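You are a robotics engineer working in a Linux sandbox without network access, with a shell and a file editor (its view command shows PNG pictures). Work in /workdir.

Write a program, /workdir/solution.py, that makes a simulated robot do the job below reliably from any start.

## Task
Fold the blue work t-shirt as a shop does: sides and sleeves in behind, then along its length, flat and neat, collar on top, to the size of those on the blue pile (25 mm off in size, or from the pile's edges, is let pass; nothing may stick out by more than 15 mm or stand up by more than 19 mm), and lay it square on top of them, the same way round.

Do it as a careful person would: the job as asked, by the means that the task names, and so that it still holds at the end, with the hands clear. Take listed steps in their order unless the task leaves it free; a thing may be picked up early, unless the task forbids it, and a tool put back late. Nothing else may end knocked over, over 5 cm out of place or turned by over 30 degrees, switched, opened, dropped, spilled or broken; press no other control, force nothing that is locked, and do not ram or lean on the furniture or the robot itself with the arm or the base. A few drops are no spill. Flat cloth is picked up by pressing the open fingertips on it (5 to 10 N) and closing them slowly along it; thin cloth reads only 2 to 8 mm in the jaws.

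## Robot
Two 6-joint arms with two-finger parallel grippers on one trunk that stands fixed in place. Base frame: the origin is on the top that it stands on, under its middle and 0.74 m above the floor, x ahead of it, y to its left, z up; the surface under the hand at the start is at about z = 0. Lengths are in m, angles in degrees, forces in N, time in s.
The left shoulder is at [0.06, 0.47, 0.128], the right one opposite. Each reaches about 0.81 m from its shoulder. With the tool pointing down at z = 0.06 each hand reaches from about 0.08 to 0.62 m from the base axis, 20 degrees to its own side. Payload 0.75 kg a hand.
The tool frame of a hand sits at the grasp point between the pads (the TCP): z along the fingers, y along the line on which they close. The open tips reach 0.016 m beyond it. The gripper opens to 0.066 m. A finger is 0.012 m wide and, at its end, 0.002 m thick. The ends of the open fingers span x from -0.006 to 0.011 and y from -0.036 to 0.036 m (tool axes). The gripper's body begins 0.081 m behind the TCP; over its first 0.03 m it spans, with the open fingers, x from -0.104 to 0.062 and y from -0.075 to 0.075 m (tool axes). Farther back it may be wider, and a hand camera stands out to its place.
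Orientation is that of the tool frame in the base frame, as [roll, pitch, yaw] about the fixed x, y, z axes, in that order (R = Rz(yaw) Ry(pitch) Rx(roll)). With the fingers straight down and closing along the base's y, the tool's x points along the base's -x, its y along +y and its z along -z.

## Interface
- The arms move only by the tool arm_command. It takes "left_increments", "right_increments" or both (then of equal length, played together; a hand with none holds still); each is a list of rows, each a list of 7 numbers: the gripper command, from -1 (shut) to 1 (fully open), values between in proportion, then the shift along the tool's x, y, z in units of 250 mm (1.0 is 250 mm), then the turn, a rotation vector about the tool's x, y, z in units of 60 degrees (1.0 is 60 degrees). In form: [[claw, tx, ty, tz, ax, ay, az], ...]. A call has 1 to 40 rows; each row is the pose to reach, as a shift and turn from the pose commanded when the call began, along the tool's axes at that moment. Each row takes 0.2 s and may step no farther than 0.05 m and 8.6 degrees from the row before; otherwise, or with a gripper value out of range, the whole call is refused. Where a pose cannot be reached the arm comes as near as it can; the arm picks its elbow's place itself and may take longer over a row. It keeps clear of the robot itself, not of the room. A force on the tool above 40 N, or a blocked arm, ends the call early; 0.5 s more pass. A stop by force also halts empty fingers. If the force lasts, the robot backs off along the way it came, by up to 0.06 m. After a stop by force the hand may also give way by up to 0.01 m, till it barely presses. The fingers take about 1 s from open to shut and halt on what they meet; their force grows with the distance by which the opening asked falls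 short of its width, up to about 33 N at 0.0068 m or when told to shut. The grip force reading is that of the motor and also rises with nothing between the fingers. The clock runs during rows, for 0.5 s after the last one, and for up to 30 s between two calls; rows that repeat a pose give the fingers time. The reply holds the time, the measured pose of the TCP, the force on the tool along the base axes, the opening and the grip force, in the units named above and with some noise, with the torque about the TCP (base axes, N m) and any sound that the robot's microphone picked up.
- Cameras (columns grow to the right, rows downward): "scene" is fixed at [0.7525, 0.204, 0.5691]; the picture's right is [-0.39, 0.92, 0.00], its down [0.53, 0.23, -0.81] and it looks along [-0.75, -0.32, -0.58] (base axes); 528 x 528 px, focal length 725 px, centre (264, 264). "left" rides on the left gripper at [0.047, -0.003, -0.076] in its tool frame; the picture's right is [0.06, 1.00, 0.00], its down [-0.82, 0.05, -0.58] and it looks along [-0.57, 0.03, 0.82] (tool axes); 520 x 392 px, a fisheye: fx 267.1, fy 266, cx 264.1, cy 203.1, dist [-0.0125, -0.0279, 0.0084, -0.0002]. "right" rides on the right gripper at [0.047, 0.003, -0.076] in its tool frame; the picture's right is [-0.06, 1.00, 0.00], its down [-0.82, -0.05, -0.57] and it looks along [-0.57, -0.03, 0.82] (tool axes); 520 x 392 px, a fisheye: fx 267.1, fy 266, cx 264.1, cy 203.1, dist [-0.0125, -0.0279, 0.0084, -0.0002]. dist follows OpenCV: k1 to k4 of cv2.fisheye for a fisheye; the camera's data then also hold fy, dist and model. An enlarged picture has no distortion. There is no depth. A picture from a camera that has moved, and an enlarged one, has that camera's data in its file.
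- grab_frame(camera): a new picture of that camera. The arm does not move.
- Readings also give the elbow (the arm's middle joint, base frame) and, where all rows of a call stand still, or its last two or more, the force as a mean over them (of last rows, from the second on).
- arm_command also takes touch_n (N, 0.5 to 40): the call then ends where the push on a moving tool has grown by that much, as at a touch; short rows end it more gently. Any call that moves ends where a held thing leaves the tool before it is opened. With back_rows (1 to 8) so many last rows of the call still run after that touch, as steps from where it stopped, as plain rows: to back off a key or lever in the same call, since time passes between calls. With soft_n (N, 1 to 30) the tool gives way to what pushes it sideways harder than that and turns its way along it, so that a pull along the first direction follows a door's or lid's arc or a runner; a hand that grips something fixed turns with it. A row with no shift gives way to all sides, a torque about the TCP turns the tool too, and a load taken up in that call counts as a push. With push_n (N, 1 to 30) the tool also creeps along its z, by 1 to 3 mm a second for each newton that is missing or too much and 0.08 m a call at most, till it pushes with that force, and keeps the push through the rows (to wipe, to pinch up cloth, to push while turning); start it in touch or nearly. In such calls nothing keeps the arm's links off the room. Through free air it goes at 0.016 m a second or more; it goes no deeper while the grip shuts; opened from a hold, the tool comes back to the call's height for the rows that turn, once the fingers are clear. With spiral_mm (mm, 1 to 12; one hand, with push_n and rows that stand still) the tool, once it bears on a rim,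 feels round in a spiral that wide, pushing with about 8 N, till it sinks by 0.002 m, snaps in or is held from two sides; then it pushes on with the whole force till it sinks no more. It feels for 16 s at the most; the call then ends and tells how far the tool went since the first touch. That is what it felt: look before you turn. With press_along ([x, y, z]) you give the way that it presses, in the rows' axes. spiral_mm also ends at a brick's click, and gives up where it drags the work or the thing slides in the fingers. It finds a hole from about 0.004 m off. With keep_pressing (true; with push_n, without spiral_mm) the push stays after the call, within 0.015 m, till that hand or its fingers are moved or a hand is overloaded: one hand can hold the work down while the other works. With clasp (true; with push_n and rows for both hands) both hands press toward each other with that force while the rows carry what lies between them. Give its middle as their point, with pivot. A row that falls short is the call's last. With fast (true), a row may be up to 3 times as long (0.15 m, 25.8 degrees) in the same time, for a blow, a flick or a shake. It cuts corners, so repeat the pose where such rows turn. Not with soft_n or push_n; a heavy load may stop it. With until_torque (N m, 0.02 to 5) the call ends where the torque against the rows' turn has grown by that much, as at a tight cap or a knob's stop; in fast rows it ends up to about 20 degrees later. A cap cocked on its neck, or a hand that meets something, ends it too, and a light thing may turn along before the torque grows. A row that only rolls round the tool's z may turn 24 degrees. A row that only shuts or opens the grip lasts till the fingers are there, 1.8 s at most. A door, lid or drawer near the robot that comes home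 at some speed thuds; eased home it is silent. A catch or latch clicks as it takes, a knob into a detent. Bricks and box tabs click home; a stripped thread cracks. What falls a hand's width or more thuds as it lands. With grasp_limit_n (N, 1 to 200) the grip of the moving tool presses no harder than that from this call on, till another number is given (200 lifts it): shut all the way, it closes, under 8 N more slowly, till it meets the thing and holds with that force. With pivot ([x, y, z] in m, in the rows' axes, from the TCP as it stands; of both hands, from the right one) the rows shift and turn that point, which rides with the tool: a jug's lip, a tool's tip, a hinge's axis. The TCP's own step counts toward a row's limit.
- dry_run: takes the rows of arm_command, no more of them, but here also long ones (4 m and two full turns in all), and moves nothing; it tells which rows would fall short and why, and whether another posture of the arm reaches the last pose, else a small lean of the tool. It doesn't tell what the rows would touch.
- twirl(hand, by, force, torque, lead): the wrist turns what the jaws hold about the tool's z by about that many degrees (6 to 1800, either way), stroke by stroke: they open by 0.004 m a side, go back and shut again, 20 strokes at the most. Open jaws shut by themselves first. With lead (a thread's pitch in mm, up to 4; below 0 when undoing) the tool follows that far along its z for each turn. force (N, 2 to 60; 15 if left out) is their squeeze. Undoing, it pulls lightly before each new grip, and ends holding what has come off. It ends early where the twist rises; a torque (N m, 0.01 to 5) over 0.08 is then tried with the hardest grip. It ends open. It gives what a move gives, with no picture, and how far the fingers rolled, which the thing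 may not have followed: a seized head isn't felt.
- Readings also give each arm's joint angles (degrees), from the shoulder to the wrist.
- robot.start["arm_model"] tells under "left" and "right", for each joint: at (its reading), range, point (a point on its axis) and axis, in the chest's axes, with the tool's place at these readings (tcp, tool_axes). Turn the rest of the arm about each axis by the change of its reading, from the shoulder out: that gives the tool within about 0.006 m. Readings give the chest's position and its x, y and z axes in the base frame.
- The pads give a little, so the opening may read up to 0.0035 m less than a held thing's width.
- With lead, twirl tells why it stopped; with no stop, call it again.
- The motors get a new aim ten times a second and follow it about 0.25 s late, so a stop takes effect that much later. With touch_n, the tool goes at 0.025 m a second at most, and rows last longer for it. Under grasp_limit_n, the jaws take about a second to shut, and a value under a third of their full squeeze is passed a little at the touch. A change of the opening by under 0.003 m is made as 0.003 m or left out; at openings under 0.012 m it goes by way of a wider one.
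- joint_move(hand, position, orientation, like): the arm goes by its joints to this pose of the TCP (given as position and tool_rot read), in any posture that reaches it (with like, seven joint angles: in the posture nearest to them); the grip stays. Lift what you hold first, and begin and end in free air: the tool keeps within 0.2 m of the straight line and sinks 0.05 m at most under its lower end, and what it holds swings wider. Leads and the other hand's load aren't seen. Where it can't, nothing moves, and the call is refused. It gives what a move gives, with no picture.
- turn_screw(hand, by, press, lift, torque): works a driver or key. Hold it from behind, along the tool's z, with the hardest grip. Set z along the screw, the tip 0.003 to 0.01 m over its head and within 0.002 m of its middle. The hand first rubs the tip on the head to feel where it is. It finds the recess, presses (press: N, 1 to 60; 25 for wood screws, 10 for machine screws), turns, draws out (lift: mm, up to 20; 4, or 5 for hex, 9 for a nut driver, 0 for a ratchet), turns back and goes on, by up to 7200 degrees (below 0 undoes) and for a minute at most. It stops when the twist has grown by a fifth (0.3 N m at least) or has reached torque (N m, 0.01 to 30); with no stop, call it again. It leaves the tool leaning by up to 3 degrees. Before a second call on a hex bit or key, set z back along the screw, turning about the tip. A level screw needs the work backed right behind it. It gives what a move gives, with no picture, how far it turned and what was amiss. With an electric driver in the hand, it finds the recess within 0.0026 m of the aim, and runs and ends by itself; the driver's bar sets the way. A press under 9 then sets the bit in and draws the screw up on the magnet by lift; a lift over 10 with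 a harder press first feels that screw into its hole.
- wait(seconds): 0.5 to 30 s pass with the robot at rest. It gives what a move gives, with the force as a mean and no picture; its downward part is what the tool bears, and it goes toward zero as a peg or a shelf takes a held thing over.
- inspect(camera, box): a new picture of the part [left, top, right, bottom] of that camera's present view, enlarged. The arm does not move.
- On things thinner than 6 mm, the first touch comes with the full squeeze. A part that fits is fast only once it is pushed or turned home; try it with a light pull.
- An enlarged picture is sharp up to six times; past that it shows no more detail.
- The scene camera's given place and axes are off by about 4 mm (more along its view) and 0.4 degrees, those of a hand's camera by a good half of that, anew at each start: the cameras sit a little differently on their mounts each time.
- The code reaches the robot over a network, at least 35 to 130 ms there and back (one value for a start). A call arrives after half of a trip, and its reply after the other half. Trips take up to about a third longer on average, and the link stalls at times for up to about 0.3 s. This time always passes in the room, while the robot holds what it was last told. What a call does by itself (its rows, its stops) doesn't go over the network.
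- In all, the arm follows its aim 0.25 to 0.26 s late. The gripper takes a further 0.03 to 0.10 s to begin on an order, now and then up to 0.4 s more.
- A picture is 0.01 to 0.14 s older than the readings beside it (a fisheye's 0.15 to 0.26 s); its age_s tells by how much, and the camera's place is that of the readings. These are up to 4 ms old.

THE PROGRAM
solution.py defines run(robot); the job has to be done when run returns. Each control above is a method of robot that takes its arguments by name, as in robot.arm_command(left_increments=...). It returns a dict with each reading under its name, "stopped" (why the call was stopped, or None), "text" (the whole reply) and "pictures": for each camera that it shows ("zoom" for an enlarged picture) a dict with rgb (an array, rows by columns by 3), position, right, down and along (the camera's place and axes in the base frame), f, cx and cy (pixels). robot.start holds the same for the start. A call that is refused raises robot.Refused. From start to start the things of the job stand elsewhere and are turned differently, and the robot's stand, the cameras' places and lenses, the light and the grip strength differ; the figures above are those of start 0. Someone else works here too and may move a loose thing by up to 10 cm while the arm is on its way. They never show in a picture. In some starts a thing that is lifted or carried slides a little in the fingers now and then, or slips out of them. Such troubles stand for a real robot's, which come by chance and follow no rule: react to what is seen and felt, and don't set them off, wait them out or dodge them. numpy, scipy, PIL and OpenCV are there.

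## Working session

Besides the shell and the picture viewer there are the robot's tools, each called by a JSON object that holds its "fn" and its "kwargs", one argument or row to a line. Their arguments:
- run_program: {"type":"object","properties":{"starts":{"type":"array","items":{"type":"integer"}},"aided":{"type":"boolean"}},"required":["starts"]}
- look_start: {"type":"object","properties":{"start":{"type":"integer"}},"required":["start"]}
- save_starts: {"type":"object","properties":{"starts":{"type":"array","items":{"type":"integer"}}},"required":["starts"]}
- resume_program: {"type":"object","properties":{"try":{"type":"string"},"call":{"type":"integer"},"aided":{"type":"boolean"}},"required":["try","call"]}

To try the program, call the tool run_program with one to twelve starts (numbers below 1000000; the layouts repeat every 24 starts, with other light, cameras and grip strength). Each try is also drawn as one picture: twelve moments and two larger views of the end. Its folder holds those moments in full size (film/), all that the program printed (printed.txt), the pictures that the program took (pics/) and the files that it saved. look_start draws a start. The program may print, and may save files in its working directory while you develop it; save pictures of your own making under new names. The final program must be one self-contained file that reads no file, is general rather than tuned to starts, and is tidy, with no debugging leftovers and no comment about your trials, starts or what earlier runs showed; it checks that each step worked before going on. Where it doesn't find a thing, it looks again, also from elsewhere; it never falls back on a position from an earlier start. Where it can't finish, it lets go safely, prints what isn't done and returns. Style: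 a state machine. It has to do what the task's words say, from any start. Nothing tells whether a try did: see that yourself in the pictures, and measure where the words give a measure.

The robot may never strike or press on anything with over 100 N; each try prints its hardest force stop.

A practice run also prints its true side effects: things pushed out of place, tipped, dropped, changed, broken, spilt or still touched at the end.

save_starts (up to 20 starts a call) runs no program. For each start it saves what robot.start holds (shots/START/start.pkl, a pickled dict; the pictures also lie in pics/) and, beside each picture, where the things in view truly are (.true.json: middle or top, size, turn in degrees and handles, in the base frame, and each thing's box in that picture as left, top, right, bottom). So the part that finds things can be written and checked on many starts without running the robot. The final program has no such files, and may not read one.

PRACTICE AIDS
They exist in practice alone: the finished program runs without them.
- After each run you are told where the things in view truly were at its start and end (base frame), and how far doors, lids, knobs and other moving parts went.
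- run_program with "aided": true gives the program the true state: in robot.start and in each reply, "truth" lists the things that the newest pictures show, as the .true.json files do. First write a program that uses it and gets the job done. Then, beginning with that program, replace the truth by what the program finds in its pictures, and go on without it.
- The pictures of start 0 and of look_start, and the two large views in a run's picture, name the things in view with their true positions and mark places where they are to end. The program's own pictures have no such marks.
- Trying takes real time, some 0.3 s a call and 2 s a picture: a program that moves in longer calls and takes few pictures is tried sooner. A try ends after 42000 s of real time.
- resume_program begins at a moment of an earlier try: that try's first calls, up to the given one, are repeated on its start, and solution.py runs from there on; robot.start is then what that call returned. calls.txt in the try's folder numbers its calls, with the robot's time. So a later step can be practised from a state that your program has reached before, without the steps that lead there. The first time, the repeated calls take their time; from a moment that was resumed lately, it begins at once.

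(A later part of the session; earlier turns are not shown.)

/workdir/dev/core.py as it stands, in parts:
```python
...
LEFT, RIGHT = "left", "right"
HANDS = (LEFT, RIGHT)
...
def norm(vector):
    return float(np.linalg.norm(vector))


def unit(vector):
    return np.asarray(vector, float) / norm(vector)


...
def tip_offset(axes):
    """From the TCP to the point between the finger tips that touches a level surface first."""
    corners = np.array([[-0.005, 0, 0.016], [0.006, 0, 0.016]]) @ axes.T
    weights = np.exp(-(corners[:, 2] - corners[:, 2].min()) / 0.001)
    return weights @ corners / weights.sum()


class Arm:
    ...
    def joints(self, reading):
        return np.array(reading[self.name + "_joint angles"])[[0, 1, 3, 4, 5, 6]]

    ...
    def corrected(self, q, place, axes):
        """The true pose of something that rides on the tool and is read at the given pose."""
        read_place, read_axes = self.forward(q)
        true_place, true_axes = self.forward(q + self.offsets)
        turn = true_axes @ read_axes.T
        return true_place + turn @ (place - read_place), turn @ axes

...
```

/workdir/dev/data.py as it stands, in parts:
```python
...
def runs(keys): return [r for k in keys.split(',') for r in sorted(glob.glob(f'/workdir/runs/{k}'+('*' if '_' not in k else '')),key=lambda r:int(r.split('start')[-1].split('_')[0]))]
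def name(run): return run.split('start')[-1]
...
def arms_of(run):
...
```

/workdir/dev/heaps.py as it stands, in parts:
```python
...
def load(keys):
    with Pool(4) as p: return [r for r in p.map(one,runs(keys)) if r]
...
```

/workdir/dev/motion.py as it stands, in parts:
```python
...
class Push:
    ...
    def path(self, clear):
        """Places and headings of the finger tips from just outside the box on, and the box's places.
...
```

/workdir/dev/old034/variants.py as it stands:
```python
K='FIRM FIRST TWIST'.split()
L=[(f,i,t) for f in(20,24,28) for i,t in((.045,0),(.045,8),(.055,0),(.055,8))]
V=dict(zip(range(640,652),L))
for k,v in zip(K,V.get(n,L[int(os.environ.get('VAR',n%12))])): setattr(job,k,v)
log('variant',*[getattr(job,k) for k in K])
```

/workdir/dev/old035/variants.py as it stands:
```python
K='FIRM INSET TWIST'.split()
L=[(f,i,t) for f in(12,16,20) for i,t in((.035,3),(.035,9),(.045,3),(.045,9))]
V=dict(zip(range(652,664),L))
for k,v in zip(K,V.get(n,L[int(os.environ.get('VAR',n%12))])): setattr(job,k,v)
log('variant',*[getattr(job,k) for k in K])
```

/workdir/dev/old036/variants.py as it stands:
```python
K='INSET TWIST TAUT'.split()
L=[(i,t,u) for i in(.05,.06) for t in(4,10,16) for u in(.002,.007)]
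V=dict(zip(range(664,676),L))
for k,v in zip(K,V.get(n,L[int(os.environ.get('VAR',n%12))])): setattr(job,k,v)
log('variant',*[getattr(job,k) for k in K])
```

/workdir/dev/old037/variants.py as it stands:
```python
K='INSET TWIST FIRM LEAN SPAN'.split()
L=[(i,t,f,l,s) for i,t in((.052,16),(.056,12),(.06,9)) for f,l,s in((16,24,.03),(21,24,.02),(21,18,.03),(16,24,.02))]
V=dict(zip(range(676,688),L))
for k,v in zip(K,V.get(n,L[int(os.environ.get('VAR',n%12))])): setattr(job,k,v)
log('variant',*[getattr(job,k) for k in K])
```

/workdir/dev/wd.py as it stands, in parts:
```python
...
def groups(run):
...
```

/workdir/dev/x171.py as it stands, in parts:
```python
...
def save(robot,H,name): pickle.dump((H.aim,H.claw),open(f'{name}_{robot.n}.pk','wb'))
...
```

View /workdir/viz/s.png

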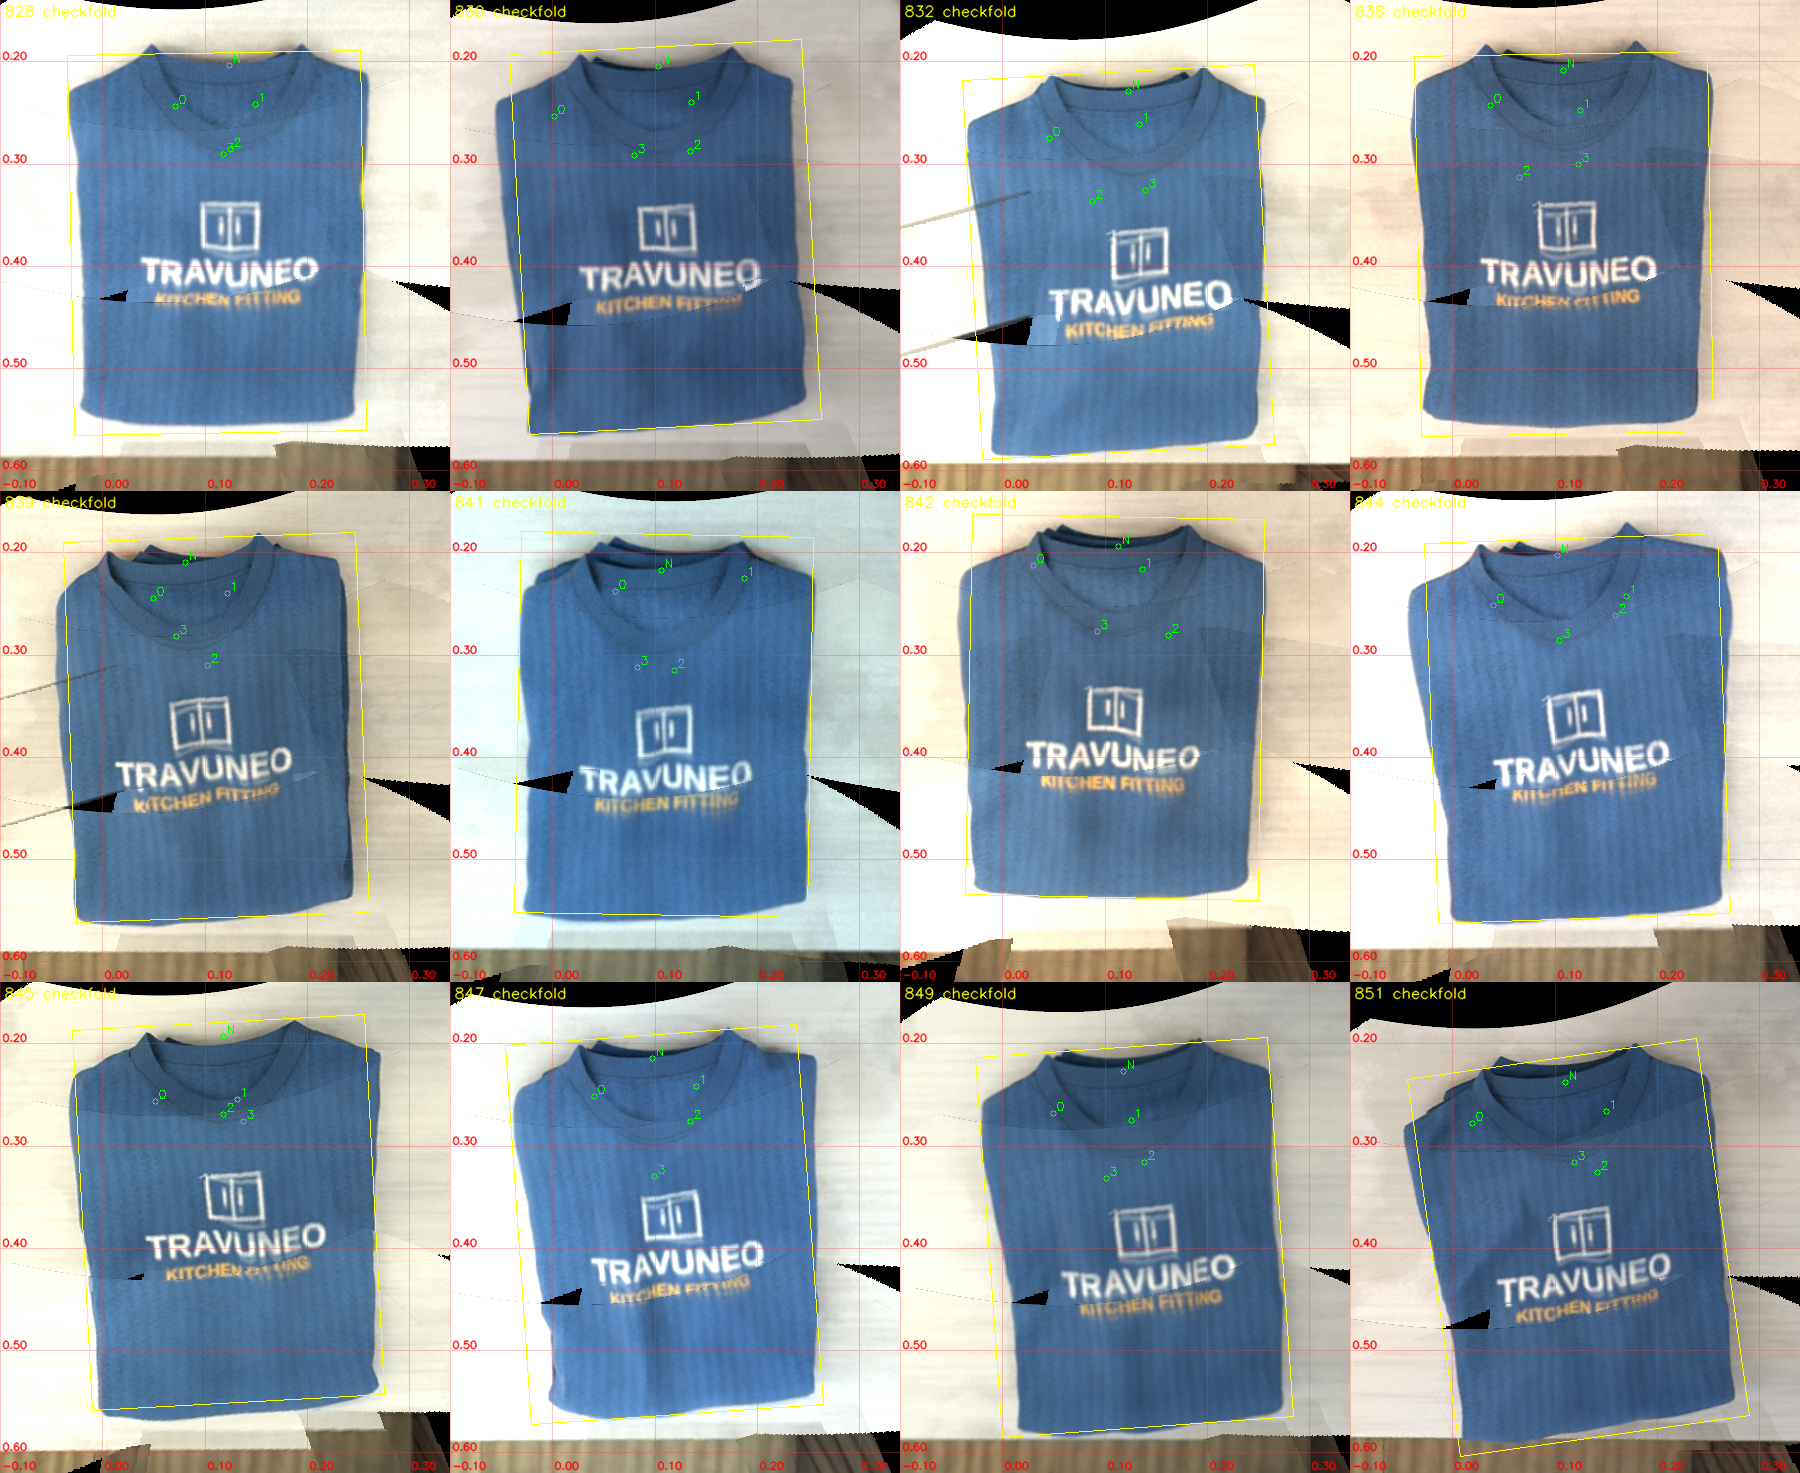

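```bash
cd /workdir && grep -h "^## pile" runs/05[1346]_*/log.txt | sed -E "s/.*'length': ([0-9.]+), 'width': ([0-9.]+).*/\1 \2/" | python -c "
import sys,numpy as np
a=np.loadtxt(sys.stdin); print(len(a),a.mean(0),a.std(0),a.min(0),a.max(0)); print(np.sort(a[:,1]))"; cat dev/rec.py; ls runs/056_start844 | tail -20; cat dev/variants.py
```

```text
48 [0.35197917 0.27954167] [0.0054371  0.00533838] [0.339 0.27 ] [0.362 0.291]
[0.27  0.273 0.274 0.274 0.274 0.274 0.274 0.274 0.274 0.274 0.275 0.275
 0.275 0.275 0.276 0.276 0.276 0.276 0.276 0.277 0.277 0.277 0.278 0.278
 0.278 0.279 0.279 0.28  0.28  0.28  0.281 0.282 0.282 0.282 0.283 0.284
 0.284 0.284 0.286 0.286 0.286 0.286 0.286 0.287 0.29  0.29  0.29  0.291]
"""dev-only recorder around the robot: logs calls, saves pictures with truth"""
import pickle,time,numpy as np,os
np.set_printoptions(precision=3,suppress=True,linewidth=200)
def log(*a):
    with open('log.txt','a') as f: print(*a,file=f)
def START(): return int(os.getcwd().split('start')[-1].split('_')[0])
class Rec:
    def __init__(s,robot):
        s._r=robot; s.start=robot.start; s.Refused=robot.Refused; s.n=0; s.k=0; s.t0=time.time(); s.last=robot.start; s.truth={}; s.tag=''; s.hist=[]; s.hands=None
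        s._note(robot.start)
    def _note(s,r):
        for t in r.get('truth') or []:
            s.truth['shirt' if 'neck' in t else ('top' if t['centre'][2]>.02 else 'low') if 'folded' in t['name'] else t['name']]=t
    def __getattr__(s,name):
        def call(**k):
            r=getattr(s._r,name)(**k); s.n+=1; s._note(r)
            if 'left_position' in r: s.last=r
            rd={k_:v for k_,v in s.last.items() if k_ not in('pictures','truth','arm_model')}
            if name=='arm_command':
                s.hist.append((s.n,s.tag,rd)); pickle.dump(s.hist,open('hist.pkl','wb'))
                log(f"[{s.n} t={r['time_s']} real={time.time()-s.t0:.0f}] {s.tag}",*[f"{h[0].upper()}{np.array(r[h+'_position'])} F{np.round(r[h+'_wrist_force']).astype(int)} w{r[h+'_gripper_width']:.4f}" for h in('left','right') if h+'_increments' in k],r['stopped'] or '')
                extra=[l for l in r['text'].split('\n') if 'reach' in l or not l.startswith(('time_s','left','right','chest')) and l.strip()]
                if extra: log('     text:',' | '.join(extra)[:300])
            if name in('grab_frame','inspect'):
                p=dict(next(iter(r['pictures'].values()))); p.update(cam=k['camera'],read=rd,truth=r.get('truth'),n=s.n)
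                if s.hands is not None: p['cal']={h:(a.offsets,a.mount) for h,a in s.hands.arm.items()}
                s.k+=1; pickle.dump(p,open(f"p{s.k:03d}_{s.tag}_{k['camera']}.pkl",'wb'))
            return r
        return call
    def scene(s,tag=None):
        if tag: s.tag=tag
        s.grab_frame(camera='scene'); t=s.truth.get('shirt')
        if t: log('   truth',s.tag,'own',t['own_corners'],'N',t['neck'],'open',t['lies_open'],'top',t['top_z'],'corners',t['corners'])
s115_mid.pk
s116_down.pk
s119_laid.pk
s119_smooth.pk
s129_patted.pk
s129_square_up.pk
s138_packet.pk
s141_square_up.pk
s150_flatten.pk
s150_packet.pk
s157_rolls.pk
s171_check_fold.pk
s179_final.pk
s179_push.pk
s179_return_pile.pk
s187_plan.pk
s191_push.pk
s200_plan.pk
s205_end.pk
solution.py
log('variant none')
```

```bash
cd /workdir && sed -n '/## take_fold/,/## laid/p' runs/056_start844/log.txt | cut -c1-330; sed -n '/## take_fold/,/## lifted/p' runs/056_start839/log.txt | cut -c1-330; cat dev/data.py
```

```text
## take_fold
   truth takefold own [[0.387, 0.223, 0.041], [0.32, 0.208, 0.041], [0.361, -0.302, 0.001], [0.294, -0.32, 0.005]] N [0.342, -0.448, 0.002] open 0.5 top 0.063 corners [[0.471, -0.434, 0.01], [0.466, 0.215, 0.047], [0.207, 0.206, 0.05], [0.211, -0.448, 0.004]]
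## strip {'centre': [0.335, -0.287], 'heading': 90.821, 'length': 0.359, 'width': 0.262} {'centre': [0.369, 0.124], 'heading': 2.99, 'length': 0.359, 'width': 0.286} [ 0.332 -0.088]
[107 t=168.7 real=1946] strip L[ 0.242 -0.091  0.174] F[-4 18 -6] w0.0655 R[ 0.421 -0.095  0.179] F[-14 -10  -5] w0.0656 
[108 t=170.0 real=1950] strip L[ 0.261 -0.092  0.049] F[ 0 -2  3] w0.0655 R[ 0.399 -0.088  0.055] F[1 2 2] w0.0656 
[109 t=171.2 real=1972] strip L[ 0.263 -0.098  0.022] F[ 0 -4 12] w0.0655 R[ 0.4   -0.087  0.023] F[ 5  4 18] w0.0659 
[110 t=172.0 real=1991] strip L[ 0.264 -0.1    0.022] F[-1 -4 21] w0.0657 R[ 0.4   -0.087  0.023] F[-1 -1 18] w0.0659 
[111 t=172.8 real=2011] strip L[ 0.264 -0.1    0.022] F[ 0 -5 20] w0.0657 R[ 0.4   -0.086  0.023] F[ 4  3 22] w0.0660 
[112 t=175.1 real=2078] strip L[ 0.269 -0.1    0.022] F[ 1 -6 18] w0.0070 R[ 0.403 -0.087  0.023] F[-2 -4 18] w0.0072 
[113 t=176.7 real=2122] strip L[ 0.263 -0.089  0.065] F[ 1 -2 -5] w0.0066 R[ 0.398 -0.091  0.073] F[ 2  2 -5] w0.0068 
## lifted
## lay_on_pile
[114 t=183.4 real=2255] layonpile L[0.155 0.179 0.368] F[ 4 -7  4] w0.0053 R[0.162 0.04  0.368] F[ -4 -12  -9] w0.0063 
## hang3
[115 t=186.2 real=2313] hang3 L[0.341 0.191 0.191] F[ 0 -2  4] w0.0052 R[0.345 0.05  0.189] F[-7 -7 -2] w0.0062 
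## mid
[116 t=188.6 real=2383] mid L[0.526 0.197 0.072] F[-14   4   5] w0.0056 R[0.522 0.064 0.07 ] F[-14 -11   4] w0.0065 
## down
[117 t=189.8 real=2415] down L[0.53  0.203 0.069] F[-3  2  2] w0.0236 R[0.529 0.061 0.07 ] F[-12 -11   2] w0.0242 
[118 t=191.9 real=2455] down L[0.549 0.204 0.144] F[12 -4 -2] w0.0236 R[0.546 0.058 0.125] F[ 4  4 -4] w0.0246 
## laid
## take_fold
   truth takefold own [[0.383, 0.218, 0.041], [0.281, 0.215, 0.041], [0.372, -0.296, 0.001], [0.299, -0.32, 0.005]] N [0.339, -0.445, 0.002] open 0.51 top 0.065 corners [[0.458, -0.435, 0.017], [0.461, 0.216, 0.049], [0.196, 0.204, 0.05], [0.205, -0.44, 0.012]]
## strip {'centre': [0.336, -0.287], 'heading': 89.738, 'length': 0.349, 'width': 0.272} {'centre': [0.378, 0.105], 'heading': 2.473, 'length': 0.349, 'width': 0.276} [ 0.336 -0.092]
[108 t=168.6 real=1894] strip L[ 0.249 -0.085  0.173] F[-3 18 -5] w0.0660 R[ 0.42  -0.095  0.162] F[-13 -10  -4] w0.0660 
[109 t=170.0 real=1898] strip L[ 0.268 -0.089  0.048] F[ 0 -2  4] w0.0660 R[ 0.399 -0.093  0.038] F[2 1 2] w0.0660 
[110 t=171.1 real=1924] strip L[ 0.27  -0.093  0.021] F[ 1 -9 14] w0.0659 R[ 0.401 -0.091  0.016] F[-2 -1 12] w0.0660 
[111 t=171.9 real=1941] strip L[ 0.271 -0.095  0.021] F[-2  2 18] w0.0660 R[ 0.402 -0.09   0.015] F[ 5  3 22] w0.0660 
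[112 t=172.7 real=1961] strip L[ 0.271 -0.096  0.021] F[-1 -1 19] w0.0660 R[ 0.402 -0.09   0.015] F[ 4  3 21] w0.0660 
[113 t=173.6 real=1985] strip L[ 0.272 -0.097  0.021] F[-4 12 22] w0.0660 R[ 0.402 -0.09   0.015] F[ 3  4 22] w0.0660 
[114 t=175.8 real=2046] strip L[ 0.276 -0.099  0.021] F[-3 10 19] w0.0061 R[ 0.405 -0.09   0.015] F[ 7  7 20] w0.0077 
[115 t=177.4 real=2089] strip L[ 0.269 -0.087  0.062] F[ 2 -5 -5] w0.0060 R[ 0.399 -0.098  0.057] F[ 4  2 -5] w0.0069 
## lifted
import sys,glob,pickle,time,os; sys.path.insert(0,'/workdir/dev')
from find import *
import cam
from sheet import sheet
np.set_printoptions(precision=3,suppress=True,linewidth=200)
ST=pickle.load(open('/workdir/shots/218/start.pkl','rb'))
def runs(keys): return [r for k in keys.split(',') for r in sorted(glob.glob(f'/workdir/runs/{k}'+('*' if '_' not in k else '')),key=lambda r:int(r.split('start')[-1].split('_')[0]))]
def name(run): return run.split('start')[-1]
def pics(run,tags=None,cams=HANDS):
    fs=[f for f in sorted(glob.glob(run+'/p*.pkl')) if f[:-4].split('_')[-1] in cams and (tags is None or os.path.basename(f).split('_')[1] in tags.split(','))]
    return [pickle.load(open(f,'rb')) for f in fs]
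def arms_of(run):
    arms={h:Arm(h,ST) for h in HANDS}
    cal=pickle.load(open(run+'/cal.pk','rb')) if os.path.exists(run+'/cal.pk') else pickle.load(open(sorted(glob.glob(run+'/p*.pkl'))[-1],'rb'))['cal']
    for h,(o,m) in cal.items(): arms[h].offsets,arms[h].mount=o,m
    f=run+'/cast.pk'
    if not os.path.exists(f):
        balance_colours([View(arms[p['cam']],p,p['read']) for p in pics(run,'survey')]); pickle.dump({h:a.cast for h,a in arms.items()},open(f,'wb'))
    for h,c in pickle.load(open(f,'rb')).items(): arms[h].cast=c
    return arms
def views(run,tags=None):
    arms=arms_of(run); P=pics(run,tags); T={}
    for p in P:
        for t in p.get('truth') or []: T['shirt' if 'neck' in t else ('top' if t['centre'][2]>.02 else 'low') if 'folded' in t['name'] else t['name']]=t
    return [View(arms[p['cam']],p,p['read']) for p in P],T
def fuse(V,G,z):
    s=0;w=1e-9
    for v in V:
        a,m=v.from_above(G,z); p=v.pose()[0]; d=np.sqrt(((G.xy-p[:2])**2).sum(-1)+(p[2]-z)**2); k=(m*((p[2]-z)/d**3)**2)[...,None]
        s=s+a*k; w=w+k
    return (s/w).astype(np.uint8)
```

```bash
cd /workdir && cat > dev/flare.py <<'EOF'
import sys,re; sys.path.insert(0,'/workdir/dev')
from data import *
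rows=[]
for run in runs(sys.argv[1]):
    t=open(run+'/log.txt').read()
    if '## final' not in t: continue
    m=re.search(r'truth takefold own (.*) N (.*) open .* corners (.*)',t)
    own,N,C=[np.array(eval(g)) for g in m.groups()]
    H=pickle.load(open(run+'/hist.pkl','rb')); arms=arms_of(run)
    S=[h for h in H if h[1]=='strip']; sh=S[-2][2]; lf=S[-1][2]; pr=S[-3][2]
    h3=[h for h in H if h[1]=='layonpile'][-1][2]
    regrip=any(h[1]=='lifted' for h in H)
    def pose(rd,h):
        return arms[h].corrected(arms[h].joints(rd),np.array(rd[h+'_position']),Rotation.from_euler('xyz',rd[h+'_tool_rot'],degrees=True).as_matrix())
    def tip(rd,h):
        p,a=pose(rd,h); return p+tip_offset(a)
    near=C[C[:,0]<.33]; far=C[C[:,0]>.33]
    if len(near)!=2: continue
    ex=lambda E,y:np.interp(y,np.sort(E[:,1]),E[np.argsort(E[:,1]),0])
    L,R=tip(sh,LEFT),tip(sh,RIGHT)
    inL,inR=L[0]-ex(near,L[1]),ex(far,R[1])-R[0]
    m=re.search(r'REL final .* N (\S+) M .* own (.*) quad (.*) top',t); n=np.array(eval(m[1])); Q=np.array([eval(q) for q in m[3].split()]); O=np.array([eval(q) for q in m[2].split()])
    s=Q[Q[:,0]<0]
    if len(s)!=2: continue
    sL,sR=s[:,1].max()-n[1],n[1]-s[:,1].min()
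    w=eval(re.search(r"## final .*'size': (\[.*?\])",t)[1])[1]*1e3
    d0=norm((L-R)[:2]); d3=norm(tip(h3,LEFT)-tip(h3,RIGHT))
    u=unit(tip(h3,LEFT)-tip(h3,RIGHT)); u0=unit(L-R)
    lean=lambda rd,h,u:np.degrees(np.arcsin(pose(rd,h)[1][:,2]@u))
    rows.append([int(name(run)),w,sL-(N[0]-ex(near,N[1]))*1e3,sR-(ex(far,N[1])-N[0])*1e3,inL*1e3,inR*1e3,*[x[h+'_gripper_width']*1e4 for x in(sh,lf,h3) for h in HANDS],regrip,(d3-d0)*1e3,-(lean(h3,LEFT,u)-lean(sh,LEFT,u0)),lean(h3,RIGHT,u)-lean(sh,RIGHT,u0),(own[2,0]-own[3,0])*1e3,(own[0,0]-own[1,0])*1e3,O[2,1]-O[3,1],(L[1]-R[1])*1e3,pr['left_wrist_force'][2],pr['right_wrist_force'][2],(ex(far,N[1])-ex(near,N[1]))*1e3])
A=np.array(rows,float); A=A[np.argsort(A[:,1])]
names='n w fL fR inL inR shL shR lfL lfR h3L h3R rg taut twL twR slv hem slv2 dy FL FR sw'.split()
print(''.join('%5s'%k for k in names))
for r in A: print(''.join('%5.0f'%v for v in r))
for j in(1,2,3): print('%5s'%names[j]+''.join('%5.0f'%(100*np.corrcoef(A[:,j],A[:,k])[0,1]) for k in range(1,A.shape[1])))
np.save('/tmp/flare.npy',A)
EOF
python dev/flare.py 044,051,053,054,056
```

```text
    n    w   fL   fR  inL  inR  shL  shR  lfL  lfR  h3L  h3R   rg taut  twL  twR  slv  hem slv2   dy   FL   FR   sw
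  750  284    2   10   84   55   76   76   67   70   64   67    0    4   11    4   79   99   56   -7   21   20  262
  839  285   13   18   77   56   61   77   60   69   58   62    0    2    9    6   73  102   29  -11   22   22  253
  775  287  -14   17   75   60   67   62   67   59   64   59    0    3   10    5   79   81   52   -8   21   19  264
  740  287    1   21   73   57   70   60   60   55   50   53    0    1    9    6   93   66   79   -8   20   21  266
  841  288   12    7   80   64   70   76   65   73   60   67    0    4   12    3   83  118   35   -9   20   22  266
  849  288   -9   19   66   69   68   65   65   62   65   60    0    3   10    6   75   66   38   -9   21   22  269
  799  288    9   28   67   59   63   70   60   63   60   63    0    2    9   10   81   78   15  -11   19   22  251
  793  288    1   13   65   61   63   73   59   69   59   64    0    1   12    7   81   76  -47  -11   21   20  252
  746  290   -2   22   87   58   68   68   64   55   59   51    0    6   12    3   53  114   77   -8   20   21  262
  797  290   12    1   81   42   68   65   65   47   58   65    1    5   11    8   59   78    0  -13   22   22  253
  769  291  -11   47   69   60   76   77   70   70   67   61    0    3   11    5   60   91   39   -7   21   20  253
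  747  291   20   24   67   61   71   74   65   65   53   65    0    2   10    5   73   87    4   -9   20   20  244
  789  292   13   17   75   56   61   78   61   73   53   69    0    3    9   10   83   86  -30   -8   20   21  261
  749  292   13   15   73   52   71   75   68   71   65   68    0    7    9    6   74   79   58   -7   20   22  252
  830  292    1   39   71   54   72   68   65   65   61   65    0   -1    8    7   60   99   54   -8   20   20  246
  771  293   11   26   78   67   62   84   59   70   57   65    0    3   13    2   95  111   37  -11   20   20  267
  832  293   11   26   63   63   61   73   60   70   53   66    0    5    9    6   82   74  -51   -9   20   20  251
  801  294    6   23   58   71   68   67   65   65   63   52    0    3    8   11   92   75  -16  -11   21   21  255
  828  294   11   29   64   65   72   68   66   64   62   60    0    6    9    7   76   83    7  -13   23   19  251
  784  294   12   14   67   56   76   73   69   63   63   63    0    5   14    5   53   81   16  -12   21   20  255
  778  294    7   27   73   62   67   64   55   61   52   58    0    3    9    5   86   81   39   -5   20   20  261
  791  294    6   13   68   63   77   75   64   72   64   68    0    6   13    5   94   95   15   -8   21   23  253
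  838  294   12   19   67   64   67   64   61   61   61   58    0    3    9    6   98   77  -57   -5   21   21  262
  744  295   13   32   67   66   65   67   60   60   60   57    0    5   10    6   91   96   10  -10   19   20  257
  741  295   12   29   72   61   63   59   59   56   56   48    0    5    9    7   78   84    9   -6   20   22  251
  751  297    6   27   70   58   73   80   66   74   62   67    0    4   11    4   73   81  -13  -12   20   20  255
  748  298    1   17   67   63   73   79   66   72   63   66    0    5    6    9   84   71  -43  -10   20   21  260
  745  298    3   26   76   61   72   87   69   75   65   72    0    0   11    4   78   97    6   -8   21   21  263
  803  298   16   24   59   66   60   72   60   69   57   66    0    1   11    9   80   80  -49   -9   21   21  247
  842  298    7   26   75   60   80   76   70   73   65   67    0    2    9    7   88   92   68   -9   20   20  268
  770  298   13   30   71   56   79   72   65   65   61   65    0    6   11    4   66   73   18  -12   21   21  248
  782  300   15   20   79   62   65   75   60   63   58   61    0    3   13    7   52   85  -43  -15   20   20  261
  790  301   11   24   65   71   70   65   65   60   62   57    0    6   12    8   60   95   48  -14   22   21  262
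  779  301    8   29   63   67   62   73   60   69   55   62    0    4   10    6   72   75   -2   -8   20   22  260
  847  301   21   20   61   60   75   72   66   61   62   53    0    3    7    8   57   69   38  -10   21   20  256
  772  302    1   43   70   59   76   68   76   65   68   58    0    4    8    8   71   83    5  -11   20   21  259
  768  303    9   28   67   57   48   74   48   69   46   64    0    6    8    8   77   44    7  -12   20   20  262
  776  303    7   25   70   63   66   79   66   76   59   69    0    4   10    5   91   86   19  -10   20   20  261
  742  304   -3   32   47   61   65   46   46   42   61   38    1    3    7    8   22   80   13   -1   20   20  261
  777  305   31   25   58   66   67   70   64   64   61   61    0    3    6    9   69   78  -45  -12   21   18  250
  851  305    2   22   60   69   67   76   64   64   62   62    0    1    9    7   82   88   21   -9   23   20  258
  774  306    3   40   81   57   67   80   64   70   61   67    0    3    9    6   74   93  -16   -6   20   22  267
  773  307   14    5   74   52   64   69   62   62   60   51    0    3    9    7   63   77  -17   -9   21   21  253
  845  309   23   23   72   57   70   65   65   63   63   60    0    5    4   11   64   59  -19  -14   21   20  258
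  796  310   35   14   60   71   74   67   68   61   61   59    0    6   11    9   68   82  -26   -9   21   21  256
  780  311   27   29   58   61   67   63   63   55   61   49    0    4   10    9   72   78   -3  -13   21   20  248
  844  318   26   23   64   68   70   72   66   68   53   63    0    7    8    7   67   67   54   -9   20   22  260
    w  100   52   22  -42   27   -1   -7   -0   -6   -3  -20    1   26  -34   39  -27  -35  -26  -15    1   -9   -1
   fL   52  100  -21  -24   12   -6    2   -1   -2  -26   -0  -10   27  -13   34   -4  -17  -35  -39    1    0  -38
   fR   22  -21  100  -23   19    2   -4   -1    5    7  -13  -15  -12  -28    1  -10    0    7   12  -22  -33   -8
```

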